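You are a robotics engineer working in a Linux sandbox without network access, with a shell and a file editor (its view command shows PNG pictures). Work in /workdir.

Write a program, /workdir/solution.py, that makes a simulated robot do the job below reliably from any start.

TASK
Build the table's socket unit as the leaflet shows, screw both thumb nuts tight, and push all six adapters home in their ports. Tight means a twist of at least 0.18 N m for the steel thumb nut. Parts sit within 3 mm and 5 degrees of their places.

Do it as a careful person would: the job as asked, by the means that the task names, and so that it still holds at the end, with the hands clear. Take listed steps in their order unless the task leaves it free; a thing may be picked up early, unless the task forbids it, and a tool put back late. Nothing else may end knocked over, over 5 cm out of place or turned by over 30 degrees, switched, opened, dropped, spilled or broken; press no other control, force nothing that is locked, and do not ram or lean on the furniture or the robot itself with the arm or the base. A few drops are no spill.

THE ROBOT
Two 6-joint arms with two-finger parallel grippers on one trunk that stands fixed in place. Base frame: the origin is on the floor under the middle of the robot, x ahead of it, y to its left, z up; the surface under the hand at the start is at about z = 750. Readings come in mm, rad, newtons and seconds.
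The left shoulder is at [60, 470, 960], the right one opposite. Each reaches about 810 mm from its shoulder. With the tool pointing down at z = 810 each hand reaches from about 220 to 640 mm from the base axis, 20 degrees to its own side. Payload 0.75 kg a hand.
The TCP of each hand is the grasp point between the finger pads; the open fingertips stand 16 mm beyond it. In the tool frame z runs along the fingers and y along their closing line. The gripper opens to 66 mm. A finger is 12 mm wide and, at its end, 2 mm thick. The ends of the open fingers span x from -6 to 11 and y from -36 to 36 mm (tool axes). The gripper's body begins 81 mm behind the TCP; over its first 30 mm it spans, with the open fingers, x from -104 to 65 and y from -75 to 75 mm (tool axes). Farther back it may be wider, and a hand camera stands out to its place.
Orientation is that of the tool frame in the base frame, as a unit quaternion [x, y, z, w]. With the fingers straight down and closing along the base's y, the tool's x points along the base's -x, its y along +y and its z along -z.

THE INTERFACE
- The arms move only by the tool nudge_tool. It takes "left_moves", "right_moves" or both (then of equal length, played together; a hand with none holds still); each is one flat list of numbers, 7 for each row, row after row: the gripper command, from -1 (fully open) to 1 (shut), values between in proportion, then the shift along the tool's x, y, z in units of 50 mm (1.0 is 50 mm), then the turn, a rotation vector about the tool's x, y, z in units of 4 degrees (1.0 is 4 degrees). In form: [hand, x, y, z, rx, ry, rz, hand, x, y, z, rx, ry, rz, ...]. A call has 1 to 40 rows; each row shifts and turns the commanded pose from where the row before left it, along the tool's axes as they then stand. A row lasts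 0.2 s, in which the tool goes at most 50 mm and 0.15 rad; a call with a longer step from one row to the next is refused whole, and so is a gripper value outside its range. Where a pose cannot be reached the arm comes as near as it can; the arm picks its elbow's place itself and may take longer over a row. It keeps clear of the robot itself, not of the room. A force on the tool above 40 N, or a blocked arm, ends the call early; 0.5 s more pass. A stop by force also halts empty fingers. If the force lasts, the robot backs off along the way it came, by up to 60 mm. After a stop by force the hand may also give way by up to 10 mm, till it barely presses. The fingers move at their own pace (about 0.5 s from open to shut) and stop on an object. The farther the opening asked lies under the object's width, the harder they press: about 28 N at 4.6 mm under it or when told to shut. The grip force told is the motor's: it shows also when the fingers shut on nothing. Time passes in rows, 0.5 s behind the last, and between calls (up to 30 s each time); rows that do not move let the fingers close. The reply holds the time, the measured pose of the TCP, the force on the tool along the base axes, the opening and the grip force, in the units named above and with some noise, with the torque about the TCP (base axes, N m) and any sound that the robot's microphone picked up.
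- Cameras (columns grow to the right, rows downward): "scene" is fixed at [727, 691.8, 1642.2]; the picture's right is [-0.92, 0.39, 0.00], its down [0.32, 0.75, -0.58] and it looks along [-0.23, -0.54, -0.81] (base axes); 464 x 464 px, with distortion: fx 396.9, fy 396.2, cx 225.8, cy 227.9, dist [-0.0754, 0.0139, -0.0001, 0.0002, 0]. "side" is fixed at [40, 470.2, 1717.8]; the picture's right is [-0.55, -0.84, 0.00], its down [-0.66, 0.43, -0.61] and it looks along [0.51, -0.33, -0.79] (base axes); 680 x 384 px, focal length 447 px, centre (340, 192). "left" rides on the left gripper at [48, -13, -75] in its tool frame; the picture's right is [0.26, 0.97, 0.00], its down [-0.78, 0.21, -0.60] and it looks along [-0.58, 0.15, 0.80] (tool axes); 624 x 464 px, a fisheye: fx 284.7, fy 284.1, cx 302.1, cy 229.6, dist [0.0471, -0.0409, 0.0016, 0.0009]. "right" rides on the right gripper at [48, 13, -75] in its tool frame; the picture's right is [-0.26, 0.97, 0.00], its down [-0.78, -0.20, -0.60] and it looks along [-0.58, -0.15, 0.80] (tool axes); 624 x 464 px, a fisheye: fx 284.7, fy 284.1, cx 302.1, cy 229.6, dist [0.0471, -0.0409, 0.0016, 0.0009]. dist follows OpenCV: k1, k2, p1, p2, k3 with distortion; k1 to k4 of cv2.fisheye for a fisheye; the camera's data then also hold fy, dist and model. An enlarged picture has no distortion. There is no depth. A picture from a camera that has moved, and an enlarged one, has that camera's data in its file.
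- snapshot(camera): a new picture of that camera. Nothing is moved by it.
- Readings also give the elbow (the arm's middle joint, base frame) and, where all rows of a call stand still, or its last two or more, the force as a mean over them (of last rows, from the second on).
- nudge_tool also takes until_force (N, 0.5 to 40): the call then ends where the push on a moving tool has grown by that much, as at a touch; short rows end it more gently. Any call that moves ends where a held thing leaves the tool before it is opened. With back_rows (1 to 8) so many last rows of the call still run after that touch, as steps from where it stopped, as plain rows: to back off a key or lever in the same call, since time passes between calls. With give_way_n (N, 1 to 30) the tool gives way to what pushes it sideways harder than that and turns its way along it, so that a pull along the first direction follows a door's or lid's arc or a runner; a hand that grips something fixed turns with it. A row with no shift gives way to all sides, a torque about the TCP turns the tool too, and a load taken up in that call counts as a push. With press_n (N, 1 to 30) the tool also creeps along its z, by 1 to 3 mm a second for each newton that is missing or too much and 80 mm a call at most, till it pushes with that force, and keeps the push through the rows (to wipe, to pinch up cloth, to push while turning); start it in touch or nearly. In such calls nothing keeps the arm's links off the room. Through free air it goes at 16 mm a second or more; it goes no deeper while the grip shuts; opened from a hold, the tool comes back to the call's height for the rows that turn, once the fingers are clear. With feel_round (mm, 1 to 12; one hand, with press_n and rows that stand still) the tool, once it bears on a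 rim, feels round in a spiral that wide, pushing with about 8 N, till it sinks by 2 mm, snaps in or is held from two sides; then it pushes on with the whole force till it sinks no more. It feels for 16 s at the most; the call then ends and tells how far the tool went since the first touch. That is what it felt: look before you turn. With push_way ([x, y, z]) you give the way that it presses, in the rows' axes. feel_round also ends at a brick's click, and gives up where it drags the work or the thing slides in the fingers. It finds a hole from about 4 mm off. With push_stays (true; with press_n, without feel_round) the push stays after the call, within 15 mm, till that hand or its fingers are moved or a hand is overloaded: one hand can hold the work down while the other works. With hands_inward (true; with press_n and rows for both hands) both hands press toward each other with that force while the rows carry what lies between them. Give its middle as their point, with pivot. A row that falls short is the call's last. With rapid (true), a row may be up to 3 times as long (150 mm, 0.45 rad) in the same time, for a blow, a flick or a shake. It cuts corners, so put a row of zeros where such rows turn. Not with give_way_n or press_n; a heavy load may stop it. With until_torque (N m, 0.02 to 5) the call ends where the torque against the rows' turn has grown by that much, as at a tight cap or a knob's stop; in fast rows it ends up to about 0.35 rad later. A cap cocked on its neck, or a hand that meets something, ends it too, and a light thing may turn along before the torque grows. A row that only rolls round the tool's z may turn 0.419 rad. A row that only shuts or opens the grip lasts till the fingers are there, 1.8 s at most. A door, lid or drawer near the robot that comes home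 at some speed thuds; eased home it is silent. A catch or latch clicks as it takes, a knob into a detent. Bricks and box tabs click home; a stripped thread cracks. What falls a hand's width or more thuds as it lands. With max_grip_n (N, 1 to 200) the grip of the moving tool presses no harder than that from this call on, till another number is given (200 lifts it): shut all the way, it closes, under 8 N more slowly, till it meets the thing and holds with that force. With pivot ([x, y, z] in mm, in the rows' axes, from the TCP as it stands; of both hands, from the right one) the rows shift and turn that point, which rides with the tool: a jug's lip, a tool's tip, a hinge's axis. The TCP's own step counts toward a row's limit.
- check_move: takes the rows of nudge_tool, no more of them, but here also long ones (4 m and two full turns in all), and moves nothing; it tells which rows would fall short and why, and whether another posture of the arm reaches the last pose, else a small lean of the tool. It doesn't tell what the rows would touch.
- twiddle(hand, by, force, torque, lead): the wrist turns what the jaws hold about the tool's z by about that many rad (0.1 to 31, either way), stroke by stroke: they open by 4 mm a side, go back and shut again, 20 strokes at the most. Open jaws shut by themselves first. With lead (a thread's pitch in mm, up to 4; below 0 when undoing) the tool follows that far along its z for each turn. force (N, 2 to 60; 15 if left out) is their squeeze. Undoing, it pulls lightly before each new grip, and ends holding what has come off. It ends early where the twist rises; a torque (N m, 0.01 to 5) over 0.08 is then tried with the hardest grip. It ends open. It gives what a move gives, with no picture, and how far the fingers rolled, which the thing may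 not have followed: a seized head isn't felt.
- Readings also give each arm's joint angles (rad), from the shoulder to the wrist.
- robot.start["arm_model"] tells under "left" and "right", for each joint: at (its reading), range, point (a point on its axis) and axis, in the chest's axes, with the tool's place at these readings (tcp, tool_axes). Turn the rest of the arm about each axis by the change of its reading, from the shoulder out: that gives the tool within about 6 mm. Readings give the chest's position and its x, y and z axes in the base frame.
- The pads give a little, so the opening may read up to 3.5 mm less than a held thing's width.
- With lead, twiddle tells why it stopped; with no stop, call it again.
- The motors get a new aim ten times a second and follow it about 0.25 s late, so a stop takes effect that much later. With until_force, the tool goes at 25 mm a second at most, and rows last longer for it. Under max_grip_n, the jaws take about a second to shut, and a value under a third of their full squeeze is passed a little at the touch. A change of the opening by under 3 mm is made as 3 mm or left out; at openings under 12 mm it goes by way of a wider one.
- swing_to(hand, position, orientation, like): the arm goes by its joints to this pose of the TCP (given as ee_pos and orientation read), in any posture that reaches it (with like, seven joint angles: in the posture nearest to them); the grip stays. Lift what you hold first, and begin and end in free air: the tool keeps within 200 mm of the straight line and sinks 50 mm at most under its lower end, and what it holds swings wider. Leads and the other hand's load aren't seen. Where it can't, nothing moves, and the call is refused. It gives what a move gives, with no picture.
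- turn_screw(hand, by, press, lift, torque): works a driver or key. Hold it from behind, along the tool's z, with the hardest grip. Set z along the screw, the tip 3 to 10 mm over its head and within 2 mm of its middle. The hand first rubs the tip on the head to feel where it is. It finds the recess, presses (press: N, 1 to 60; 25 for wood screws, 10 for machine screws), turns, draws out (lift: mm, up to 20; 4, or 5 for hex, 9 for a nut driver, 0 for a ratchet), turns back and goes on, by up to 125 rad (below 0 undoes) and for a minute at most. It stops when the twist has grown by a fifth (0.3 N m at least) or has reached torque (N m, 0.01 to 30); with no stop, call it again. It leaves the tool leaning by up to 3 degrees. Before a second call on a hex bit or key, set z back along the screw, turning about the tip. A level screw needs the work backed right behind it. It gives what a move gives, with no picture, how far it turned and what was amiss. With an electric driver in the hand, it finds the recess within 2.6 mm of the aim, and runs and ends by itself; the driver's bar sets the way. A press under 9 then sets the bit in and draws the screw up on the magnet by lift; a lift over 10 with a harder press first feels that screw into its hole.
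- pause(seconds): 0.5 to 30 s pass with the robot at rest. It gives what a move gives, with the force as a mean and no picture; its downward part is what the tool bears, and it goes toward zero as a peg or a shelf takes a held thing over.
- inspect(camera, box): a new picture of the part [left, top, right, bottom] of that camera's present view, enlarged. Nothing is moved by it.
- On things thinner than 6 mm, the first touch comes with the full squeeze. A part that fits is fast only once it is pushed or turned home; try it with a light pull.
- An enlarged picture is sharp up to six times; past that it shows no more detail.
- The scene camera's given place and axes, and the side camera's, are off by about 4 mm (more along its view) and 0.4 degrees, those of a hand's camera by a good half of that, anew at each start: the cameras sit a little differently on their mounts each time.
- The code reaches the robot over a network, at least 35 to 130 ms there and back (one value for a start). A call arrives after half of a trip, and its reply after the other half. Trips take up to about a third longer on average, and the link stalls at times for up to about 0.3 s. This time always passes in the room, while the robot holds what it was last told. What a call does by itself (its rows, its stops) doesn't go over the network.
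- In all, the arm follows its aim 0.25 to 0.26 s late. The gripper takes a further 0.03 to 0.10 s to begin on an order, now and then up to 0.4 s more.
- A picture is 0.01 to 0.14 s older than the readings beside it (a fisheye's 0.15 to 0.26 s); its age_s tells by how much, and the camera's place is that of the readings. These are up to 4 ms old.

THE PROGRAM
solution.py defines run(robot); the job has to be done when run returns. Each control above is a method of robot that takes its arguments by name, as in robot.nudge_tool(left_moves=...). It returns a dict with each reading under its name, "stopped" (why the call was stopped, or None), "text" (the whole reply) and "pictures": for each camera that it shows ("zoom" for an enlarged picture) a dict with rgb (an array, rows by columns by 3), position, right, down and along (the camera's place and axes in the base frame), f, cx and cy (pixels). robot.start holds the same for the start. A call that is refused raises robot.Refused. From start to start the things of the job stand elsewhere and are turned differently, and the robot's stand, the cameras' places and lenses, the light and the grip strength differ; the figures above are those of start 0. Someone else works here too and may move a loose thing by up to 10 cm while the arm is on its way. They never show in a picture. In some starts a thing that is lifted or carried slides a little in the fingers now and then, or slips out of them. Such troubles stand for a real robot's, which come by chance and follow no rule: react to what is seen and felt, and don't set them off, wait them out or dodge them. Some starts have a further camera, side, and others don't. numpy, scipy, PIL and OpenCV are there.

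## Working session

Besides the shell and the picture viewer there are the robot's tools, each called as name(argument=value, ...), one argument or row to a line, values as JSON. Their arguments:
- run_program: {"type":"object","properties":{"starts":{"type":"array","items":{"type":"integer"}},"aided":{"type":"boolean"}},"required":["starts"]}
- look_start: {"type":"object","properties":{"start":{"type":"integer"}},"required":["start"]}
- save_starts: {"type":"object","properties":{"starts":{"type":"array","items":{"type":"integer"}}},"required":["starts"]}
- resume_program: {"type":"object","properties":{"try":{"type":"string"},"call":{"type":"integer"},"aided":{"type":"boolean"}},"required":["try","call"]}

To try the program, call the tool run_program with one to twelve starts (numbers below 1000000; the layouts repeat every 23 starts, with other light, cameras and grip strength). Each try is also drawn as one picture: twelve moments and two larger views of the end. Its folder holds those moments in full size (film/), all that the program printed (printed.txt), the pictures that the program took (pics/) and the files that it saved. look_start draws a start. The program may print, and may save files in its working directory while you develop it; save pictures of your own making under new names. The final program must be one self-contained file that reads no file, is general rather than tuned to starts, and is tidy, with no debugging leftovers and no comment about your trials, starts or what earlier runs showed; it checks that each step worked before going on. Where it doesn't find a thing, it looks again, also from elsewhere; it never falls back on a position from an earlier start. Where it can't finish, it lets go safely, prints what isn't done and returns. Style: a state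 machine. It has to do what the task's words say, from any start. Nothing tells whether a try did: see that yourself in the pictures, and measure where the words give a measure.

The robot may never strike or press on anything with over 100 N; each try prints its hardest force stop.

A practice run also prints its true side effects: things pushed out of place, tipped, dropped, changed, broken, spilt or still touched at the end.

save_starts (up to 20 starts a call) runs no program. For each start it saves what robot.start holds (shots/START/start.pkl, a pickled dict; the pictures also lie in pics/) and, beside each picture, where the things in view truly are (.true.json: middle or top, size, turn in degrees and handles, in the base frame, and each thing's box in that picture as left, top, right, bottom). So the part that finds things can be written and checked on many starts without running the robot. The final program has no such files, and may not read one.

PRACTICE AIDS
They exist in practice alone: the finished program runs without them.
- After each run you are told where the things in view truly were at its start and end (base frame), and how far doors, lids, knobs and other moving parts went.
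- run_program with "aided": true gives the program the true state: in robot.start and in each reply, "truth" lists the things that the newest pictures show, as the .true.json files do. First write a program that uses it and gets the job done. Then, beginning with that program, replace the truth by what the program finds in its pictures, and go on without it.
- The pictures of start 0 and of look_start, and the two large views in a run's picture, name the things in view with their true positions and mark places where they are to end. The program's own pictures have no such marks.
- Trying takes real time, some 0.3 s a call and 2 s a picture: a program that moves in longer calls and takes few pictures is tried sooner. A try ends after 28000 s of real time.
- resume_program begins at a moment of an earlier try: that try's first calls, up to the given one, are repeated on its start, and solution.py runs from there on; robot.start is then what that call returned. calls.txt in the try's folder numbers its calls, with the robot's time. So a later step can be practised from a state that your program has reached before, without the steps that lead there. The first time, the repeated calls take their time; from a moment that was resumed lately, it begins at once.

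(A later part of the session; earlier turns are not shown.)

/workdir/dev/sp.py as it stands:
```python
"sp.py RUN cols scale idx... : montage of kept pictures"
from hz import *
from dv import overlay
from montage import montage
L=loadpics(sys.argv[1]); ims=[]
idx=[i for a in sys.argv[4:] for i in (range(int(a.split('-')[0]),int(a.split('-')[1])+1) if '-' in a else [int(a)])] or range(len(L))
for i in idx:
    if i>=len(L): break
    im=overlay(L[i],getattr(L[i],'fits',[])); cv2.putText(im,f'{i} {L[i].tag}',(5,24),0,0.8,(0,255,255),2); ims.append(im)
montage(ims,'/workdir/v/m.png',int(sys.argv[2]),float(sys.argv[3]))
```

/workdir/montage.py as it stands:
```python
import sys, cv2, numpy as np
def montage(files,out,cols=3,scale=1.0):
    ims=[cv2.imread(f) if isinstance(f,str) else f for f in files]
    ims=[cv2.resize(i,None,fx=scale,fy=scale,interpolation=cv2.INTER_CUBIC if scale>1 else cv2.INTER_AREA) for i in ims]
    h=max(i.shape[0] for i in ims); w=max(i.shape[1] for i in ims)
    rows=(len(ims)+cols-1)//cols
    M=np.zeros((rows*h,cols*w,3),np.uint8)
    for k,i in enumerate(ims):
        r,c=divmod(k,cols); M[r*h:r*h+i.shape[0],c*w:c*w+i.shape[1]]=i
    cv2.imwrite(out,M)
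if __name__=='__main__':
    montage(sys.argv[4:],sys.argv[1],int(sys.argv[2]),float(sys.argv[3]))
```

```bash
cd /workdir && cat src/55_things.py src/60_plan.py
```

```text
# ---------------------------------------------------------------- the parts, and ways to hold them

PAD = 10.0
HALF_TURN = turn(Z, np.pi)
UPRIGHT, ON_FRONT, ON_BACK = np.eye(4), turn(X, np.pi / 2), turn(X, -np.pi / 2)
ON_LEFT, ON_RIGHT, UPSIDE_DOWN = turn(Y, np.pi / 2), turn(Y, -np.pi / 2), turn(X, np.pi)
Grasp = namedtuple("Grasp", "pose width cost")
Grasp.__doc__ = "The tool's pose in a part's axes, the width between the fingers, and how poor a hold it is."


def pinch(point, yaw, tilt):
    """The tool with its pads on a point of a part."""
    return shift(*point) @ hand_pointing(rad(yaw), rad(tilt)) @ shift(z=-PAD)


def module_grasps(colour):
    """By the body; or, where room or reach is short, by the near end of the head."""
    grasps = []
    for yaw, tilt in itertools.product((0, 90, 180, 270), range(-180, 180, 5)):
        lengthwise, cost = yaw % 180 == 0, (min(abs(tilt), 65) / 45) ** 2
        width, length = (MODULE_DEPTH, MODULE_WIDTH[colour])[::1 if lengthwise else -1]
        grasps.append(Grasp(pinch((0, 0, 25.5), yaw, tilt), width, cost))
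        if 30 <= abs(tilt) <= 65:
            near = -np.sign(tilt) * (length / 2 - 11.5) * apply(turn(Z, rad(yaw)), X)
            head = HEAD_DEPTH if lengthwise else width - 4
            grasps.append(Grasp(pinch(near + (0, 0, 33 + 6 * np.cos(rad(tilt)) + 4 * np.sin(rad(abs(tilt)))), yaw, tilt), head, cost + 2))
    return grasps


def plug_grasps(colour):
    """Those from which the hand's camera sees the plug end on cost more."""
    width, depth, height, _ = PLUGS[colour]
    grasps = []
    for yaw, tilt, part in itertools.product((0, 90, 180, 270), range(-130, 131, 5), (0.5, 0.72)):
        thin, pose = yaw % 180 == 0, pinch((0, 0, part * height), yaw, tilt)
        end_on = np.exp(-((tilt + 30) / 25) ** 2)
        cost = (min(abs(tilt), 65) / 55) ** 2 + 0.3 * (part > 0.6) + 0.2 * (not thin) + 1.2 * end_on
        if abs(tilt) <= 65 or not thin:
            grasps.append(Grasp(pose, depth if thin else width, cost))
        if not thin and part == 0.5 and abs(tilt) >= 30 and depth < 20:
            grasps.append(Grasp(shift(y=(depth / 2 - 10) * np.sign(pose[1, 2])) @ pose, width, cost + 1))
    if colour in CHARGERS:
        for face, yaw, tilt in itertools.product((ON_FRONT, ON_BACK), (0, 180), range(-50, 51, 5)):
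            pose = shift(z=height / 2) @ inverse(face) @ pinch((0, 0, 7.5), yaw, tilt)
            grasps.append(Grasp(pose, height, 3 + (tilt / 45) ** 2))
    return grasps


def nut_grasps():
    return [Grasp(pinch((0, 0, 11), yaw, tilt), 2 * NUT_RADIUS, (min(abs(tilt), 60) / 40) ** 2)
            for yaw, tilt in itertools.product(range(0, 360, 15), (0, *range(-50, 51, 20), -130, -90, 90, 130))]


def hood_grasps():
    """Across both sides, or by one rim with a finger in a window."""
    rim, grasps = HOOD_Y - HOOD_RIM / 2, []
    for yaw, tilt in itertools.product((0, 180), range(-55, 56, 5)):
        grasps.append(Grasp(pinch((0, 0, 12), yaw, tilt), 2 * HOOD_Y, (tilt / 45) ** 2))
        for x, y in itertools.product((-22, -16, 16), (-rim, rim)):
            grasps.append(Grasp(pinch((x, y, 15), yaw, tilt), HOOD_RIM, 2 + (tilt / 45) ** 2 + (x / 20) ** 2))
    return grasps


class Thing:
    """Something on the table, made of boxes. Its pose is None till it is found."""

    def __init__(self, shape, more_boxes=()):
        self.shape = shape
        self.boxes = shape.boxes + [np.array(box, float) for box in more_boxes]
        self.corners = np.concatenate([box_corners(low, high) for low, high in self.boxes])
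        self.middle = (shape.boxes[0][0] + shape.boxes[-1][1]) / 2
        self.radius = np.linalg.norm(self.corners - self.middle, axis=1).max()
        self.pose = None

    @property
    def centre(self):
        return apply(self.pose, self.middle)

    def placed_boxes(self):
        return [(self.pose, low, high) for low, high in self.boxes]

    def solids(self):
        return [planes_in(self.pose, planes) for planes in self.shape.solids]


class Tray(Thing):
    """A tray with slots, given by the colours of the parts that belong in them."""

    def __init__(self, kind, blocks, pins, slots):
        shape = Shape(4.0)
        for low, high in blocks:
            shape.block(low, high, foot=False)
        super().__init__(shape.done(), [((x - 2.5, y - 2.5, 0), (x + 2.5, y + 2.5, 20)) for x, y in pins])
        self.kind, self.slots = kind, slots

    def place_under(self, parts):
        """Takes the pose that puts most of the parts in their slots, if two or more are."""
        parts = [part for part in parts if part.kind == self.kind and part.colour in self.slots and part.pose[2, 2] > 0.9]
        slots = np.array([(*self.slots[part.colour], 0) for part in parts], float)
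        places = np.array([(*part.pose[:2, 3], TABLE_Z) for part in parts])
        best = 1.0
        for i, j in itertools.combinations(range(len(parts)), 2):
            yaw = heading(places[j] - places[i]) - heading(slots[j] - slots[i])
            pose = shift(*(places[i] + places[j]) / 2) @ turn(Z, yaw) @ shift(*-(slots[i] + slots[j]) / 2)
            lined_up = np.array([abs(part.pose[:3, 0] @ pose[:3, 0]) > np.cos(rad(7)) for part in parts])
            score = (lined_up * np.maximum(0, 1 - (np.linalg.norm(apply(pose, slots) - places, axis=1) / 8) ** 2)).sum()
            if score > best:
                best, self.pose = score, pose


PLUG_TRAY_TOP = 24.5


def all_trays():
    return [Tray("module", [((-45, -37, 0), (135, 213, 10))], [],
                 {"white": (0, 0), "green": (95, 0), "yellow": (-5, 90), "red": (90, 90), "blue": (-15, 180),
                  "orange": (40, 180), "black": (95, 180)}),
            Tray("plug", [((-45, -112, 0), (135, -35, 8)), ((-45, -35, 0), (135, 135, PLUG_TRAY_TOP))], [(0, -80), (85, -80)],
                 {"blue": (0, 0), "orange": (0, 55), "green": (90, 55), "yellow": (90, 105)})]


class Part(Thing):
    """A thing to be built in. Its seats are given in the housing's axes; so is its pose once it sits in one."""

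    def __init__(self, kind, colour, shape, grasps, seats):
        tips = []
        if kind == "plug":
            width, depth, _, tip = PLUGS[colour]
            tips = [((-0.35 * width, -0.2 * depth, -tip), (0.35 * width, 0.2 * depth, 0))]
        super().__init__(shape, tips)
        self.kind, self.colour, self.grasps, self.seats = kind, colour, grasps, seats
        self.name = f"{colour} {kind}"
        self.tone = "steel" if kind == "nut" else colour
        self.pieces = hood_pieces() if kind == "hood" else [] if kind == "nut" else shape.boxes
        self.balls = np.concatenate([box_balls(np.eye(4), low, high, 7.0 if kind == "hood" else 4.0)
                                     for low, high in self.boxes])
        self.in_housing = self.last_seen = None
        self.sure = self.fast = self.done = self.dropped = False
        self.failed_grasps = []

    def lose(self, point):
        self.pose, self.in_housing, self.last_seen = None, None, point
        self.done = self.dropped = False

    def leans(self):
        """Whether it rests on none of its faces."""
        return self.kind != "nut" and np.abs(self.pose[2, :3]).max() < np.cos(rad(7))

    def resting(self, face, x, y, yaw, level=TABLE_Z):
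        """The part's pose as it lies on one of its faces with its middle over a point."""
        pose = turn(Z, yaw) @ face @ shift(*-self.middle)
        return moved(pose, (x, y, level - apply(pose, self.corners)[:, 2].min()))

    def ways_of_lying(self):
        """Poses over the room's origin: the usual ones, those that lean on something, and those after a fall."""
        def turns(faces, span, level=TABLE_Z):
            return [self.resting(face, 0, 0, rad(yaw), level) for face in faces
                    for yaw in np.arange(0, span, min(12, 550 / self.radius))]

        if self.kind == "hood":
            return turns([UPRIGHT], 360), [], []
        if self.kind == "nut":
            return turns([UPRIGHT], 1) + turns([ON_FRONT], 360), [], turns([UPSIDE_DOWN], 1)
        if self.kind == "module":
            return turns([UPRIGHT], 180), [], turns([ON_FRONT, ON_LEFT], 360) + turns([UPSIDE_DOWN], 180)
        flat, fallen = turns([ON_FRONT], 360), turns([ON_LEFT], 360) + turns([UPSIDE_DOWN], 180)
        standing = turns([UPRIGHT], 180, TABLE_Z + PLUG_TRAY_TOP - PLUGS[self.colour].tip)
        leans = [X * angle for angle in (-28, -12, 12, 28)] + [Y * angle for angle in (-60, -36, -14, 14, 36, 60)]
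        leaning = turns([frame(rot(rad(lean))) @ ON_FRONT for lean in leans], 360)
        return (flat + standing, leaning, fallen) if self.colour in CHARGERS else (standing, [], flat + fallen)

    def turned(self, pose, axis, angle):
        """The pose turned about the part's middle, round an axis of the room."""
        middle = apply(pose, self.middle)
        return shift(*middle) @ turn(axis, angle) @ shift(*-middle) @ pose


def all_parts():
    """The parts in the leaflet's order."""
    def either_way(x, z):
        return [shift(x, 0, z), shift(x, 0, z) @ HALF_TURN]

    def any_way(x, z):
        return [shift(x, 0, z) @ turn(Z, rad(yaw)) for yaw in range(0, 360, 30)]

    return ([Part("module", colour, module_shape(colour), module_grasps(colour), either_way(x, BAY_FLOOR))
             for colour, x in BAYS.items()]
            + [Part("hood", "grey", hood_shape(), hood_grasps(), [shift(z=ROOF_TOP - HOOD_TOP)])]
            + [Part("nut", place, nut_shape(), nut_grasps(), any_way(x, ROOF_TOP))
               for place, x in (("right", STUD_X), ("left", -STUD_X))]
            + [Part("plug", colour, plug_shape(colour), plug_grasps(colour), either_way(BAYS[colour], BAY_FLOOR + MODULE_TOP))
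               for colour in PLUGS])
# ---------------------------------------------------------------- planning how a part gets to its place

HOVER, LIFT = 50.0, 45.0
Step = namedtuple("Step", "part arm grasp source goal last")
Step.__doc__ = """One carry of a part: the arm and its grasp, the part's pose once the fingers have shut on it,
its pose afterwards, and whether that is the last of its chain."""


def ways_in_and_out(tools):
    """For each tool pose: itself, backed off along the fingers, and lifted."""
    backed = [tools @ shift(z=-distance) for distance in (0, 12, 28, HOVER)]
    lifted = [shift(z=height) @ tools for height in (15, LIFT)]
    return np.stack(backed + lifted, 1)


def finger_room(obstacles, own, tool, width, leaving=False):
    """The best play for each finger beside a part, and the gap that the hand then has on its way.

    A hand that is only leaving the part needs less play."""
    bonus = 3.0 * leaving
    poses = ways_in_and_out(tool[None])[0]
    lifted = obstacles.gaps(poses[4:], hand_balls(width), 12).min()
    best = (-np.inf, 0.0)
    for play in (11.0, 7.0, 4.0, 1.5):
        if min(play + bonus, lifted) > best[0]:
            balls = hand_balls(min(width + 2 * play, FULL_OPENING))
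            near = min(play, own.gaps(poses[:3], balls, 12).min()) + bonus
            best = max(best, (min(obstacles.gaps(poses[:4], balls, 12).min(), near, lifted), play))
    return best[1], best[0]


def own_obstacle(part, pose):
    return Obstacles([(pose, low, high) for low, high in part.pieces], table=False)


class Stance:
    """What each grasp costs an arm on a part in one pose. Gaps are worked out when they are asked for."""

    def __init__(self, arm, grasps, pose, obstacles, own, seated=False, extra=0.0):
        self.arm, self.grasps, self.pose, self.obstacles, self.own, self.seated = arm, grasps, pose, obstacles, own, seated
        self.tools = pose @ np.array([grasp.pose for grasp in grasps])
        slope = np.degrees(np.arccos(np.clip(-self.tools[:, 2, 2], -1, 1)))
        room = np.full(len(grasps), -1.0)
        room[slope < 66] = arm.room_left(ways_in_and_out(self.tools[slope < 66])).min(1)
        self.costs = np.where(room > 0, extra + 1.5 * np.exp(-np.abs(room) / 0.1) + (slope / 60) ** 4, np.inf)
        self.checked = ~np.isfinite(self.costs)

    def check(self, index):
        """Adds the cost of a tight gap; tells whether that had been done before."""
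        if self.checked[index]:
            return True
        _, gap = finger_room(self.obstacles, self.own, self.tools[index], self.grasps[index].width, self.seated)
        gap += 1.5 * self.seated
        self.costs[index] += 6 * np.exp(-gap / 1.5) if gap > 0.6 else np.inf
        self.checked[index] = True
        return False


def still_possible(arm, grasp, pose, obstacles, own, seated=False):
    """Whether a planned grasp can be kept on a part in this pose; it may use up the plan's margins."""
    tool = pose @ grasp.pose
    return (arm.room_left(ways_in_and_out(tool[None])).min() > -0.012
            and finger_room(obstacles, own, tool, grasp.width, seated)[1] > -0.5 - 2.0 * seated)


def distrust(part, grasp):
    """The cost of being like grasps that have failed on this part."""
    return sum(3 * np.exp(-(angle_between(grasp.pose[:3, 2], failed.pose[:3, 2]) / rad(15)) ** 2)
               for failed in part.failed_grasps
               if failed.width == grasp.width and norm(grasp.pose[:3, 3] - failed.pose[:3, 3]) < 15)


def twisted_poses(part):
    """Poses into which shutting fingers can turn a part, each with its cost."""
    if part.kind == "nut":
        return [(part.pose, 0.0)]
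    if part.kind == "hood":
        rims = [shift(0, side * (HOOD_Y - HOOD_RIM / 2), HOOD_TOP - 3) for side in (-1, 1)]
        return [(part.pose, 0.0)] + [
            (part.pose @ rim @ turn(X, -np.sign(rim[1, 3]) * rad(angle)) @ inverse(rim), (angle / 20) ** 2)
            for rim in rims for angle in (10, 18, 25, 32)]
    return [(part.turned(part.pose, Z, rad(angle)), (angle / 11) ** 2) for angle in (0, -7, 7, -14, 14, -21, 21)]


def plan_carries(part, arms, goals, spots, obstacles, held=None, most=3):
    """The cheapest chain of carries from where the part lies to one of the goals, by way of the spots.

    If the part is in a hand already, held is that arm with its grasp."""
    grasps = part.grasps + ([held[1]] if held else [])
    own = np.array([grasp.cost for grasp in grasps])

    def place(pose, true_pose, **options):
        return [Stance(arm, grasps, pose, obstacles, own_obstacle(part, true_pose), **options) for arm in arms]

    def table(places):
        return np.array([[stance.costs for stance in stances] for stances in places], np.float32).reshape(len(places), -1)

    if held:
        starts = [place(np.eye(4), np.eye(4))]
        for stance in starts[0]:
            stance.costs[:], stance.checked[:] = np.inf, True
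        starts[0][arms.index(held[0])].costs[-1] = 0
    else:
        doubts = np.array([distrust(part, grasp) for grasp in grasps])
        starts = [place(pose, part.pose, extra=cost + doubts) for pose, cost in twisted_poses(part)]
    ends = [place(goal, goal, seated=True) for goal in goals]
    stops, best = [], (np.inf, None)
    for count in range(1, most + 1):
        if best[0] < 4.0 * count + 2.0 or (count > 1 and not spots):
            break
        if count == 2:
            stops = [place(spot, spot) for spot in spots]
        layers = [starts] + [stops] * (count - 1) + [ends]
        while True:
            total, trail = np.zeros(len(starts)), []
            for k in range(count):
                picked = total[:, None] + table(layers[k])
                weights = np.tile(own, len(arms)) * (1.0 if k == count - 1 else 0.3) + 4.0
                sums = picked.min(0) + weights + table(layers[k + 1])
                total = sums.min(1)
                trail.append((sums.argmin(1), picked.argmin(0)))
            if not total.min() < best[0]:
                break
            index, steps, sure = int(total.argmin()), [], True
            for k in reversed(range(count)):
                choice = trail[k][0][index]
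                side, number = divmod(int(choice), len(grasps))
                target = layers[k + 1][index][side]
                index = trail[k][1][choice]
                source = layers[k][index][side]
                sure &= source.check(number) & target.check(number)
                steps.insert(0, Step(part, arms[side], grasps[number], source.pose, target.pose, k == count - 1))
            if sure:
                best = (total.min(), steps)
                break
    return best[1]
```

```bash
cd /workdir && python3 dev/lg.py 030_start92 600 740; cat dev/tr.py
```

```text
== 030_start92
606.6 ! went [-0.4 -0.3 -0.2]
606.6 feel rel [0.3 0.5 0.2] r[0.9 1.1 -0.8] F [2 1 10]
609.1 press 4 rel [0.4 0.6 0.1] r[0.4 0.4 -0.0] F [-11 -9 7]
609.1 #135 load sup 0.82 n 71 change [-0.2 0 -0.2] r[0.5 -0.9 0.0] w 44.2 T[515 -61 779] y90 t1
609.1 #136 housing [0 0.1 -0.3] r[0.0 0 -0.0]
609.1 seat rel [0.8 0.2 0.4] r[-0.0 -0.4 0.1]
614 [410] CHECK orange module
614 #137 housing [-0.2 0.1 0.5] r[0.0 0.0 0]
614 #138 orange module sup 0.79 n 131 moved [0.0 -0.0 0.0] [-0.1 0 0] T[515 -61 779] y90 t0
614 #138 height 0 T[515 -61 779] y90 t0
614 [412] TAKE grey hood left w59 37L~10>35L to [508 55]
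624.6 #139 grey hood sup 0.93 n 376 moved [-1.9 1.7 -0.2] [0.3 0.5 -0.2] T[610 58 760] y-88 t0
628.3 crept [0.2 2.2 -1] [0.1 0.4 0.1]
629.8 shut 60.2 27
632.5 #140 load sup 0.93 n 326 change [1.6 -0.4 3.4] r[8.1 -0.5 -5.2] w 59.8 T[610 58 798] y-88 t0
632.5 [422] LAY_DOWN grey hood left w59 35L>35L to [295 100]
645.6 #141 load sup 0.95 n 319 change [-0.2 0 0.4] r[-0.3 0.1 0.2] w 59.8 T[302 91 801] y91 t1
649.3 press 4 at [296 97 749] F [-8 13 14]
654.3 [431] TAKE grey hood left w59 15H>15H to [508 55]
661.8 #142 grey hood sup 0.94 n 719 moved [4.1 -2.9 -0.3] [-0.1 0.1 0.7] T[307 89 760] y91 t0
666.1 crept [3.3 -5.8 13.3] [-1.6 -0.6 -1.2]
667.5 shut 0 20
668.6 TROUBLE the fingers missed the grey hood
668.6 [438] RECOVER grey hood
671.6 [440] TAKE grey hood left w59 35L>35L to [508 55]
678.7 #143 grey hood sup 0.65 n 396 moved [10.6 -0.9 -0.6] [0.3 -0.4 1.5] T[327 90 760] y93 t0
682.3 crept [-0.9 1.3 -1.9] [0.1 0.1 -0.1]
683.5 shut 7.4 26.7
684.6 TROUBLE the fingers missed the grey hood
684.6 [447] RECOVER grey hood
687.6 [449] TAKE grey hood left w59 10H>10H to [508 55]
695.6 #144 grey hood sup 0.70 n 696 moved [16.3 7.2 0.6] [-0.4 1 2.5] T[343 96 760] y95 t0
699.7 crept [0.3 1.8 -3.5] [0 0.1 -0.3]
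701.1 shut 9.1 27.3
702.2 TROUBLE the fingers missed the grey hood
702.2 [456] RECOVER grey hood
705.2 [458] TAKE grey hood left w9 5H>5H to [295 100]
710.4 #145 grey hood sup 0.90 n 594 moved [3.8 5.0 -15.9] [-0.2 -1 1.3] T[338 101 760] y96 t180
710.4 TROUBLE the grey hood needs another grasp
710.4 [460] RECOVER grey hood
710.4 [460] TAKE grey hood left w9 18L~18>0L to [295 100]
729.1 #146 grey hood sup 0.86 n 436 moved [-0.4 0.3 0.1] [0.6 0.2 0] T[338 101 760] y96 t180
733 crept [-0.2 -0.6 0] [0 0.2 0.1]
734 shut 4.6 27.4
735 TROUBLE the fingers missed the grey hood
735 [467] RECOVER grey hood
737.9 [469] TAKE grey hood left w9 18H~18>0L to [295 100]
"tracing harness round the real program"
from world import *
import functools,copy
def deg(T): return np.degrees(rotvec(T))
def txt(r): return ' | '.join(l for l in r['text'].split('\n') if l and not any(l.startswith(k) for k in('left_','right_','chest','time_s','stops so far','left joints','right joints')))[:150]
def now(): return '%6.1f'%G.get('t',0)
def relseat(b,arm):
    if arm.load is None: return ''
    W=arm.tool@b.hold(arm); S=G.get('seat')
    if S is None or norm(S[:2,3]-W[:2,3])>25: return 'at '+str(W[:3,3].round())
    return 'rel '+fp(inverse(S)@W)
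def tru(b,part,pose=None):
    spy=G['spy']; pose=part.pose if pose is None else pose
    if not getattr(spy,'things',None) or pose is None: return ''
    lo,hi=part.corners.min(0),part.corners.max(0); c=apply(pose,(lo+hi)/2)
    t=min(spy.things,key=lambda t:norm(np.subtract(t['centre'],c))); return f"TRUE {t['name']} {t['centre']} y{t['yaw']} t{t['tilt']}"
def wrap_(cls,name,after):
    f=getattr(cls,name); f=getattr(f,'__wrapped__',f)
    @functools.wraps(f)
    def g(s,*a,**k):
        r=f(s,*a,**k); after(s,r,*a,**k); return r
    setattr(cls,name,g)
def addfit(picture,shape,pose):
    if getattr(picture,'kept',None) is not None and pose is not None: G['pics'][picture.kept].fits.append((shape,pose))
def trunut(): return ''
def install():
    def on_call(s,r,control,**k):
        G['t']=r.get('time_s') or G.get('t',0); x=txt(r) if control not in('snapshot','inspect') else ''
        if x and G.get('verbose',1): print(now(),'      !',control,x)
    wrap_(Rig,'call',on_call)
    def on_pic(s,P,arm,*a,**k):
        j=G.get('job'); keep(P,f"{j.state} {j.part.name if j.part else ''}" if j else ''); P.kept=len(G['pics'])-1; Q=G['pics'][-1]; Q.fits=[]; Q.arm.load=Q.arm.grasp=None
        Q.rgb=cv2.imencode('.jpg',Q.rgb,[1,95])[1]
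    wrap_(Rig,'picture',on_pic)
    B=lambda:G['job'].hands
    def on_part(s,f,P,part,poses,*a,**k):
        addfit(P,part.name,f.pose); print(now(),f'    #{P.kept} {part.name} sup {f.support:.2f} n {f.count} moved',f.pose[:3,3]-poses[0][:3,3],deg(f.pose@inverse(poses[0])).round(1),tru(s,part,f.pose))
    wrap_(Bench,'fit_part',on_part)
    f0=getattr(Bench.fit_load,'__wrapped__',Bench.fit_load)
    def fit_load(s,P,*a,**k):
        arm=P.arm; old=s.hold(arm); f=f0(s,P,*a,**k); d=shift(z=-PAD)@arm.mount@inverse(P.pose)@f.pose@inverse(old)@shift(z=PAD); addfit(P,arm.load.name,f.pose)
        print(now(),f'    #{P.kept} load sup {f.support:.2f} n {f.count} change',fp(d),'w %.1f'%arm.opening,tru(s,arm.load,f.pose)); return f
    fit_load.__wrapped__=f0; Bench.fit_load=fit_load
    def on_h(s,H,P,*a,**k):
        addfit(P,'housing',H); print(now(),f'    #{P.kept} housing',None if H is None else fp(inverse(s.housing)@H))
    wrap_(Bench,'fit_housing',on_h)
    def on_ident(s,r,arm,spot,parts): print(now(),'  identify',parts[0].tone,spot[:2],'->',[r.name] if r else [])
    wrap_(Lookout,'identify',on_ident)
    wrap_(Lookout,'go_near',lambda s,r,part:print(now(),'  near',part.name))
    wrap_(Lookout,'search_view',lambda s,r,arm:print(now(),'  view',arm.name,(arm.tool@arm.mount)[:3,3].round(),'missing',[p.name for p in s.missing()]))
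    def on_seat(s,S,arm,*a,**k): G['seat']=S; print(now(),'    seat',relseat(s,arm))
    wrap_(Hands,'sight_seat',on_seat)
    def on_glide(s,r,arm,goal,speed=30,*a,**k):
        if speed<=6: print(now(),'    crept',(arm.tool[:3,3]-goal[:3,3]).round(1),deg(arm.tool@inverse(goal)).round(1),relseat(B(),arm))
    wrap_(Rig,'glide',on_glide)
    wrap_(Rig,'press',lambda s,r,arm,goal,n,*a,**k:print(now(),f'    press {n}',relseat(B(),arm),'F',arm.force.round()))
    wrap_(Rig,'feel',lambda s,r,arm,*a,**k:print(now(),'    feel',relseat(B(),arm),'F',arm.force.round()))
    def on_open(s,r,arm,o):
        if o==0: print(now(),f'    shut {arm.opening} {arm.squeeze}')
    wrap_(Rig,'set_opening',on_open)
    def on_wind(s,r,arm,start,path,*a,**k):
        d=arm.tool@inverse(arm.pose_at(path[-1])); print(now(),'    stroke',len(path),'err',(arm.tool[:3,3]-arm.pose_at(path[-1])[:3,3]).round(1),'lag %.1f'%deg(d)[2],'tw %.0f'%(100*twist_felt(arm)),'w',arm.opening,'F',arm.force.round(),trunut())
    wrap_(Rig,'wind',on_wind)
    wrap_(Fitter,'stroke_for',lambda s,r,nut:print(now(),'  strokes',r[0].name,len(r[1]),'tilt %.0f'%np.degrees(np.arccos(-r[1][0,2,2])),'z %.1f'%r[1][0,2,3]))
    wrap_(Fitter,'pull_tight',lambda s,r,arm,tools,fr:print(now(),'  PULL %.0f friction %.0f'%(100*r,100*fr)))
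    wrap_(Hands,'height_in_seat',lambda s,r,P,part,seat,most:(addfit(P,part.name,None if r is None else moved(seat,r*Z)),print(now(),f'    #{P.kept} height',None if r is None else round(r,1),tru(s,part,seat))))
    wrap_(Hands,'is_in_place',lambda s,r,arm,part:r or print(now(),'  NOT IN PLACE',part.name))
def sdesc(st):
    T=st.goal@st.grasp.pose; S=st.source@st.grasp.pose; sl=lambda T:f"{np.degrees(np.arccos(-T[2,2].clip(-1,1))):.0f}{'H' if T[2,0]>0 else 'L'}"
    p=st.part; tw=np.degrees(norm(rotvec(inverse(p.pose)@st.source))) if G['job'].state=='take' else 0
    return f"{'' if p is G['job'].part else 'ASIDE '+p.name+' '}{st.arm.name} w{st.grasp.width:.0f} {sl(S)}{f'~{tw:.0f}' if tw>1 else ''}>{sl(T)} to {st.goal[:2,3].round()}"
def drive(job,spy,stop=lambda job:False):
    os.makedirs('ck',exist_ok=True); G['job']=job; G['spy']=job.hands.rig.robot=spy; install()
    while job.state!='end' and not stop(job):
        if job.state in('choose','insert','tighten','find','review','press_home'):
            os.makedirs('ck',exist_ok=True); pickle.dump(job,open(f'ck/{spy.n:04d}.pkl','wb'))
        if job.state not in('plan','choose'): print(now(),f'[{spy.n}] {job.state.upper()}',job.part.name if job.part else '',sdesc(job.step) if job.state in('take','insert','lay_down') else '')
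        try: job.state=getattr(job,job.state)()
        except (Trouble,Blocked,np.linalg.LinAlgError) as t: print(now(),'  TROUBLE',t); job.state=job.note(t)
    pickle.dump(job,open(f'ck/{spy.n:04d}.pkl','wb')); print(now(),f'[{spy.n}] stop',job.state)
def report(b,i):
    T=truth_list(i); E=[]
    for p in b.parts:
        if p.pose is None: print('R MISSING',p.name); continue
        lo,hi=p.corners.min(0),p.corners.max(0); c=apply(p.pose,(lo+hi)/2); t=min(T,key=lambda t:norm(c-t['centre']))
        E.append((p,t,c-t['centre'],np.degrees(np.arccos(p.pose[2,2].clip(-1,1)))))
    m=np.median([e[2] for e in E],0); print('R shift',m.round(1),'odd:',*[f"{p.name}={t['name']} {(e-m).round()} t{tl:.0f}/{t['tilt']};" for p,t,e,tl in E if norm(e-m)>6 or abs(tl-t['tilt'])>4 or (p.kind=='module')!=('module' in t['name'])])
    print('trays',[None if t.pose is None else fp(t.pose) for t in b.trays],'housing',fp(b.housing))
def reload_job(run,n):
    job=pickle.load(open(f'/workdir/runs/{run}/ck/{n:04d}.pkl','rb')); b=job.hands; b.housing_shape=housing_shape()
    for p,q in zip(b.parts,all_parts()):
        for k,v in q.__dict__.items():
            if k not in p.__dict__ or k in('shape','grasps','boxes','corners','middle','balls','radius','pieces','seats'): p.__dict__[k]=v
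    return job
```

```bash
cd /workdir && ls runs/030_start92 runs/030_start92/film | head -40; sed -n 428,445p runs/030_start92/calls.txt | cut -c1-400; cat src/40_arm.py
```

```text
runs/030_start92:
calls.txt
ck
film
film.png
log.pkl
log.txt
pics
pics.pkl
printed.txt
solution.py

runs/030_start92/film:
00_0s.png
01_29s.png
02_76s.png
03_105s.png
04_154s.png
05_193s.png
06_295s.png
07_368s.png
08_511s.png
09_643s.png
10_883s.png
11_968s.png
428 650.1 s swing_to
429 651.4 s nudge_tool
430 652.8 s nudge_tool
431 654.3 s nudge_tool
432 661.8 s nudge_tool
433 661.8 s inspect
434 663.1 s nudge_tool
435 664.5 s nudge_tool
436 666.1 s nudge_tool
437 667.5 s nudge_tool
438 668.6 s nudge_tool
439 670.0 s nudge_tool
440 671.6 s nudge_tool
441 678.7 s nudge_tool
442 678.8 s inspect
443 680.1 s nudge_tool
444 681.5 s nudge_tool
445 682.3 s nudge_tool
# ---------------------------------------------------------------- the arms

TABLE_Z = 750.0
UPPER_ARM, UPPER_BEND, FOREARM, HAND = np.hypot(60, 300), np.arctan2(60, 300), 300.0, 199.7
JOINT_LOW = np.array([-1.7, -1.2, 0.50, -2.2, 0.18, -2.9])
JOINT_HIGH = np.array([2.2, 1.205, 2.60, 2.2, 2.10, 2.9])
SAG = np.array([0, -41e-6, -25e-6, 0, 0, 0])
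FRICTION = np.array([1.0, 12.0, 4.5, 2.5, 3.5, 4.5]) / 1000
STIFFNESS = np.array([80.0, 260.0, 260.0, 70.0, 100.0, 30.0]) * 1000
FULL_OPENING = 66.0


def hand_pointing(yaw, tilt=0.0):
    """The tool with its -x toward yaw, and its fingers tilted that way from straight down."""
    return turn(Z, yaw) @ turn(Y, -tilt) @ frame(np.diag([-1.0, 1.0, -1.0]))


class Arm:
    """One arm: its geometry, its readings, the errors learnt so far, and what it was last told."""

    def __init__(self, name, start):
        self.name = name
        self.side = 1 if name == "left" else -1
        self.shoulder = np.array([60.0, 470.0 * self.side, 960.0])
        self.signs = np.array([-self.side, 1, 1, -self.side, 1, -self.side])
        self.offsets, self.mount_error = np.zeros(6), np.zeros(6)
        self.slack = np.array([-FRICTION, FRICTION])
        self.read(start)
        self.camera = Picture(start["pictures"][name])
        self.told_mount = inverse(self.told) @ self.camera.told_pose
        self.aim, self.aim_joints, self.ways = self.told, self.readings, np.ones(6, int)
        self.aim_known = False
        self.grip = -1.0
        self.load = self.grasp = self.load_in_view = None

    def read(self, reply):
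        name = self.name
        self.told = frame(Rotation.from_quat(reply[name + "_orientation"]).as_matrix(), reply[name + "_ee_pos"])
        coarse = np.delete(np.array(reply[name + "_joint angles"], float), 2)
        self.readings = coarse + np.clip(np.nan_to_num(self.joints_for(self.told) - coarse), -0.001, 0.001)
        self.opening, self.squeeze = reply[name + "_width"], reply[name + "_grasp_force"]
        self.force = np.array(reply.get(name + "_mean force", reply[name + "_wrist_force"]))
        self.torque = np.array(reply[name + "_wrist_torque"])

    def chain(self, joints):
        """The tool's pose, a point on each joint's axis, and the axes."""
        angles = joints * self.signs
        waist = rot(Z * angles[0])
        upper = waist @ rot(Y * angles[1])
        fore = upper @ rot(Y * angles[2])
        rolled = fore @ rot(Z * angles[3])
        hand = rolled @ rot(Y * angles[4])
        elbow = self.shoulder + upper @ (60, 0, 300)
        wrist = elbow + FOREARM * fore[:, 2]
        tool = frame(hand @ rot(Z * angles[5]), wrist + HAND * hand[:, 2])
        axes = np.array([Z, waist[:, 1], waist[:, 1], fore[:, 2], rolled[:, 1], hand[:, 2]]) * self.signs[:, None]
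        return tool, np.array([self.shoulder, self.shoulder, elbow, wrist, wrist, wrist]), axes

    def pose_at(self, joints):
        return self.chain(joints)[0]

    def twists(self, joints):
        """How the hand moves with each joint, as columns in the room's axes."""
        _, points, axes = self.chain(joints)
        return np.r_[axes.T, np.cross(points, axes).T]

    def joints_for(self, poses):
        """The joint angles for one tool pose or a stack of them; not a number out of reach."""
        wrist = poses[..., :3, 3] - HAND * poses[..., :3, 2] - self.shoulder
        waist, out = np.arctan2(wrist[..., 1], wrist[..., 0]), np.hypot(wrist[..., 0], wrist[..., 1])
        cosine = ((wrist ** 2).sum(-1) - UPPER_ARM ** 2 - FOREARM ** 2) / (2 * UPPER_ARM * FOREARM)
        bend = np.arccos(np.where(np.abs(cosine) <= 1, cosine, np.nan))
        upper = np.arctan2(out, wrist[..., 2]) - np.arctan2(FOREARM * np.sin(bend), UPPER_ARM + FOREARM * cosine)
        c, s, cw, sw = np.cos(upper + bend), np.sin(upper + bend), np.cos(waist), np.sin(waist)
        fore = np.array([[c * cw, c * sw, -s], [-sw, cw, 0 * s], [s * cw, s * sw, c]])
        m = np.einsum("ij...,...jk->ik...", fore, poses[..., :3, :3])
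        angles = [waist, upper - UPPER_BEND, bend + UPPER_BEND, np.arctan2(m[1, 2], m[0, 2]),
                  np.arccos(np.clip(m[2, 2], -1, 1)), np.arctan2(m[2, 1], -m[2, 0])]
        return np.stack(angles, -1) * self.signs

    def room_left(self, poses):
        """How far, in radians, the joints stay inside their working ranges; below 0 out of them."""
        readings = self.joints_for(poses) - self.offsets
        return np.nan_to_num(np.minimum(readings - JOINT_LOW, JOINT_HIGH - readings), nan=-1.0).min(-1)

    def correction(self, readings):
        """Takes poses as the robot tells them to where they truly are."""
        return self.pose_at(readings + self.offsets) @ inverse(self.pose_at(readings))

    @property
    def joints(self):
        return self.readings + self.offsets

    @property
    def tool(self):
        return self.correction(self.readings) @ self.told

    @property
    def mount(self):
        return self.told_mount @ small_move(self.mount_error)

    def sag(self, joints):
        tool, points, axes = self.chain(joints)
        return SAG * (np.cross(apply(tool, (0, 0, -100)) - points, -Z) * axes).sum(1)

    def lead(self, joints, ways):
        """How far the motors' aim has to lie from the angles at which the joints are to come to rest."""
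        return self.sag(joints) + self.slack[ways, np.arange(6)] - self.offsets

    def bend(self, joints, force, point):
        """How much farther the aim has to lie for the hand to push with a force at a point of the room."""
        return self.twists(joints).T @ np.r_[np.cross(point, force), force] / STIFFNESS

    def learn_slack(self, which):
        miss = np.clip(self.aim_joints - self.joints - self.lead(self.joints, self.ways), -0.02, 0.02) * which
        self.slack += 0.25 * miss
        self.slack[self.ways, np.arange(6)] += 0.3 * miss

        """Sets the opening for the rows to come; an opening of 0 grips."""
        self.grip = float(np.clip(1 - 2 * opening / FULL_OPENING, -1, 1))


class Calibration:
    """Learns the joints' offsets, the cameras' seats and the housing's place from sightings of the housing."""

    ARM_DOUBT = np.r_[rad([1.2, 1.2, 1.2, 2.5, 2.5, 2.5]), rad([0.3] * 3), 1.5, 1.5, 3.0]
    HOUSING_DOUBT = np.r_[rad([0.02, 0.02, 6.0]), 40.0, 40.0, 0.2]
    UNEXPLAINED = 0.12, 0.4

    def __init__(self, arms):
        self.arms = arms
        self.covariance = np.diag(np.r_[self.ARM_DOUBT, self.ARM_DOUBT, self.HOUSING_DOUBT] ** 2)
        self.count = 0
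        self.restart(None)

    def restart(self, housing, degrees=0.0, mm=0.0):
        """Goes on from what has been learnt so far, with a housing that may have slid about this pose."""
        self.housing = self.first_housing = housing
        self.covariance[24:, 24:] += np.diag([0, 0, rad(degrees), mm, mm, 0]) ** 2
        self.weights = np.linalg.inv(self.covariance)
        self.first_errors = self._errors()
        self.sightings = []

    def _errors(self):
        return np.concatenate([np.r_[arm.offsets, arm.mount_error] for arm in self.arms])

    def _camera(self, arm, readings, told_camera):
        """A hand camera's pose, and how it depends on the unknowns."""
        pose = arm.correction(readings) @ told_camera @ small_move(arm.mount_error)
        slope = np.zeros((6, 30))
        first = 12 * self.arms.index(arm)
        slope[:, first:first + 12] = np.c_[arm.twists(readings + arm.offsets), adjoint(pose)]
        return pose, slope

    def _against_housing(self, slope):
        return slope - np.c_[np.zeros((6, 24)), adjoint(self.housing)]

    def place(self, picture):
        """Sets where a hand camera's picture was taken from, and how sure that is."""
        picture.pose, slope = self._camera(picture.arm, picture.readings, picture.told_pose)
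        rest = spread(picture.pose, *self.UNEXPLAINED)
        picture.doubt = slope @ self.covariance @ slope.T + rest
        if self.housing is not None:
            slope = self._against_housing(slope)
            picture.housing_doubt = slope @ self.covariance @ slope.T + rest

    def gain(self, arm, joints):
        """How much a sighting from these joint angles would tell."""
        readings = joints - arm.offsets
        camera, slope = self._camera(arm, readings, arm.pose_at(readings) @ arm.told_mount)
        slope, noise = self._against_housing(slope), spread(camera, *self.UNEXPLAINED)
        return np.linalg.slogdet(np.eye(6) + slope @ self.covariance @ slope.T @ np.linalg.inv(noise))[1] / 2

    def add(self, picture, fit):
        outward = adjoint(picture.pose)
        information = outward.T @ fit.evidence @ outward + 1e-6 * np.eye(6)
        noise = np.linalg.inv(information) + spread(np.eye(4), *self.UNEXPLAINED)
        self.sightings.append((picture.arm, picture.readings, picture.told_pose,
                               inverse(picture.pose) @ fit.pose, np.linalg.inv(noise)))
        self.count += 1
        for _ in range(3):
            self._improve()
        self.place(picture)

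    def _improve(self):
        state = np.r_[self._errors() - self.first_errors, twist_of(inverse(self.first_housing) @ self.housing)]
        normal, pull = self.weights.copy(), -self.weights @ state
        for index, (arm, readings, told_camera, seen, information) in enumerate(self.sightings):
            camera, slope = self._camera(arm, readings, told_camera)
            slope = adjoint(inverse(camera)) @ self._against_housing(slope)
            miss = twist_of(inverse(camera) @ self.housing @ inverse(seen))
            newest = index == len(self.sightings) - 1
            trust = 1.0 if newest and self.count < 9 else 1 / (1 + miss @ information @ miss / 40)
            normal += trust * slope.T @ information @ slope
            pull += trust * slope.T @ information @ miss
        self.covariance = np.linalg.inv(normal)
        step = self.covariance @ pull
        for arm, part in zip(self.arms, (step[:12], step[12:24])):
            arm.offsets, arm.mount_error = arm.offsets + part[:6], arm.mount_error + part[6:]
        self.housing = self.housing @ small_move(step[24:])


class Blocked(Exception):
    """A move was stopped or couldn't be made."""


def eased(count):
    """Parts of a way, one for each row, that begin and end gently."""
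    speeds = np.minimum(np.minimum(np.arange(1, count + 1), np.arange(count, 0, -1)) / 2.5, 1.0)
    return np.cumsum(speeds) / speeds.sum()


def row_count(mm, radians, speed, spin):
    need = max(mm / speed, radians / spin)
    return int(np.ceil(need + 1.7)) if need > 1.2 else 1 + int(need > 0.4) + int(need > 0.8)


class Rig:
    """Moves the arms and takes the pictures. Poses are true ones, as far as the calibration knows."""

    def __init__(self, robot):
        self.robot = robot
        self.reply = robot.start
        self.sounds = []
        self.left, self.right = self.arms = [Arm(name, robot.start) for name in ("left", "right")]
        self.calibration = Calibration(self.arms)

    def call(self, control, **arguments):
        try:
            self.reply = getattr(self.robot, control)(**arguments)
        except self.robot.Refused as refusal:
            raise Blocked(f"{control} was refused: {refusal}") from refusal
        for arm in self.arms:
            if arm.name + "_ee_pos" in self.reply:
                arm.read(self.reply)
            if arm.name + " hand out of reach" in self.reply["text"]:
                arm.aim_known = False
        if self.reply.get("heard"):
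            self.sounds.append(str(self.reply["heard"]))
        return self.reply

    def snapped(self):
        return any("snap" in sound or "click" in sound for sound in self.sounds)

    def picture(self, arm, points=None, widest=200):
        """A picture from a hand's camera; if points are given, enlarged round them."""
        if points is None:
            data = self.call("snapshot", camera=arm.name)["pictures"][arm.name]
        else:
            pixels = arm.camera.project(apply(inverse(arm.tool @ arm.mount), points))
            low, high = pixels.min(0), pixels.max(0)
            half = np.clip((high - low).max() / 2 + 14, 54, widest)
            middle = np.clip((low + high) / 2, half, arm.camera.size - half)
            box = [int(v) for v in (*middle - half, *middle + half)]
            data = self.call("inspect", camera=arm.name, box=box)["pictures"]["zoom"]
        picture = Picture(data)
        picture.arm, picture.readings = arm, arm.readings
        picture.blockers = [planes_in(inverse(arm.mount), planes) for planes in finger_solids(arm.opening)]
        self.calibration.place(picture)
        return picture

    def sync(self, arm, joints=None):
        """Gives the arm an absolute aim, so that rows start from a known one. Without joints it rests where it is."""
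        joints = arm.joints if joints is None else joints
        aim_joints = joints - arm.offsets + arm.sag(joints) + arm.slack.mean(0)
        aim = arm.pose_at(aim_joints)
        self.call("swing_to", hand=arm.name, position=aim[:3, 3].tolist(),
                  orientation=Rotation.from_matrix(aim[:3, :3]).as_quat().tolist(),
                  like=np.insert(aim_joints, 2, 0).tolist())
        arm.aim, arm.aim_joints, arm.aim_known = aim, aim_joints, not self.reply["stopped"]

    @staticmethod
    def rows_through(arm, aims):
        """Rows that lead the arm's aim through these joint angles."""
        rows = []
        for joints in aims:
            pose = arm.pose_at(joints)
            step = inverse(arm.aim) @ pose
            count = int(max(norm(step[:3, 3]) / 49, norm(rotvec(step)) / 0.147)) + 1
            for k in range(count):
                part = inverse(between(np.eye(4), step, k / count)) @ between(np.eye(4), step, (k + 1) / count)
                rows.append([arm.grip, *part[:3, 3] / 50, *rotvec(part) / rad(4)])
            arm.aim, arm.aim_joints = pose, joints
        return rows

    def play(self, arm, rows, rest=0, **options):
        """Plays rows, then some that stand still. Returns why they were stopped, if they were."""
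        rows = rows + [[arm.grip] + [0.0] * 6] * rest
        for first in range(0, len(rows), 40):
            moves = {arm.name + "_moves": np.ravel(rows[first:first + 40]).tolist()}
            if self.call("nudge_tool", **moves, **options)["stopped"]:
                arm.aim_known = False
                break
        return self.reply["stopped"]

    def follow(self, arm, path, rest=0, free=True):
        """Takes the arm along a path of joint angles, with a lead against weight and friction.

        free tells that it is to end in touch with nothing."""
        if not arm.aim_known:
            self.sync(arm)
        aims, first = [], arm.joints
        last = first
        for joints in path:
            turned = np.abs(joints - last) > 0.0015
            arm.ways = np.where(turned, joints > last, arm.ways).astype(int)
            last = np.where(turned, joints, last)
            aims.append(joints + arm.lead(joints, arm.ways))
        stopped = self.play(arm, self.rows_through(arm, aims), rest)
        if stopped and free:
            raise Blocked(stopped)
        if free and arm.aim_known:
            arm.learn_slack(np.abs(path[-1] - first) > 0.003)
        return stopped

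    @staticmethod
    def line(arm, start, goal, speed=30.0, spin=0.1):
        """The joint angles along a straight way of the tool."""
        step = inverse(start) @ goal
        parts = eased(row_count(norm(step[:3, 3]), norm(rotvec(step)), speed, spin))
        path = arm.joints_for(np.array([between(start, goal, part) for part in parts]))
        if np.isnan(path).any() or np.abs(np.diff(np.r_[[arm.joints_for(start)], path], axis=0)).max() > 1.0:
            raise Blocked("a straight way is out of reach")
        return list(path)

    @staticmethod
    def sweep(arm, start, goal):
        """The joint angles along an even turn of all joints."""
        poses = [arm.pose_at(start + (goal - start) * part) for part in np.linspace(0, 1, 7)]
        steps = [inverse(a) @ b for a, b in zip(poses, poses[1:])]
        mm, radians = max(norm(step[:3, 3]) for step in steps), max(norm(rotvec(step)) for step in steps)
        return [start + (goal - start) * part for part in eased(row_count(6 * mm, 6 * radians, 46, 0.138))]

    def glide(self, arm, goal, speed=30.0, rest=0, free=True):
        return self.follow(arm, self.line(arm, arm.tool, goal, speed), rest, free)

    def press(self, arm, goal, newtons, point, count=4):
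        """Aims so that the tool, once it is in the goal, pushes straight down through a point of the room."""
        if not arm.aim_known:
            self.sync(arm)
        joints, lower = arm.joints_for(np.array([goal, moved(goal, -Z)]))
        if np.isnan(joints + lower).any():
            raise Blocked("a push is out of reach")
        arm.ways = np.where(np.abs(lower - joints) > 2e-4, lower > joints, arm.ways).astype(int)
        aim = joints + arm.lead(joints, arm.ways) + arm.bend(joints, -newtons * Z, point)
        aims = [arm.aim_joints + (aim - arm.aim_joints) * (k + 1) / count for k in range(count)]
        return self.play(arm, self.rows_through(arm, aims), 2)

    def wind(self, arm, start, path, newtons, rest=0, **options):
        """Turns what the hand grips along a path of joint angles, leaning on it from above all the way."""
        aims = []
        for last, joints in zip([start, *path], path):
            turned = (np.abs(joints - last) > 2e-4) & (np.arange(6) != 1)
            arm.ways = np.where(turned, joints > last, arm.ways).astype(int)
            point = apply(arm.pose_at(joints), (0, 0, 10))
            aims.append(joints + arm.lead(joints, arm.ways) + arm.bend(joints, -newtons * Z, point))
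        return self.play(arm, self.rows_through(arm, aims), rest, **options)

    def feel(self, arm, newtons, radius):
        """Lowers the tool till it bears, and feels round for a way in."""
        self.play(arm, [], 2, press_n=newtons, feel_round=radius, push_way=(-arm.told[2, :3]).tolist())
        arm.aim_known = False

    def set_opening(self, arm, opening):
        arm.set_grip(opening)
        self.play(arm, [], 1)
```

```bash
cd /workdir/dev && python3 sp.py 030_start92 3 0.7 139 140 141 142 143 144
```

```text
(no output)
```

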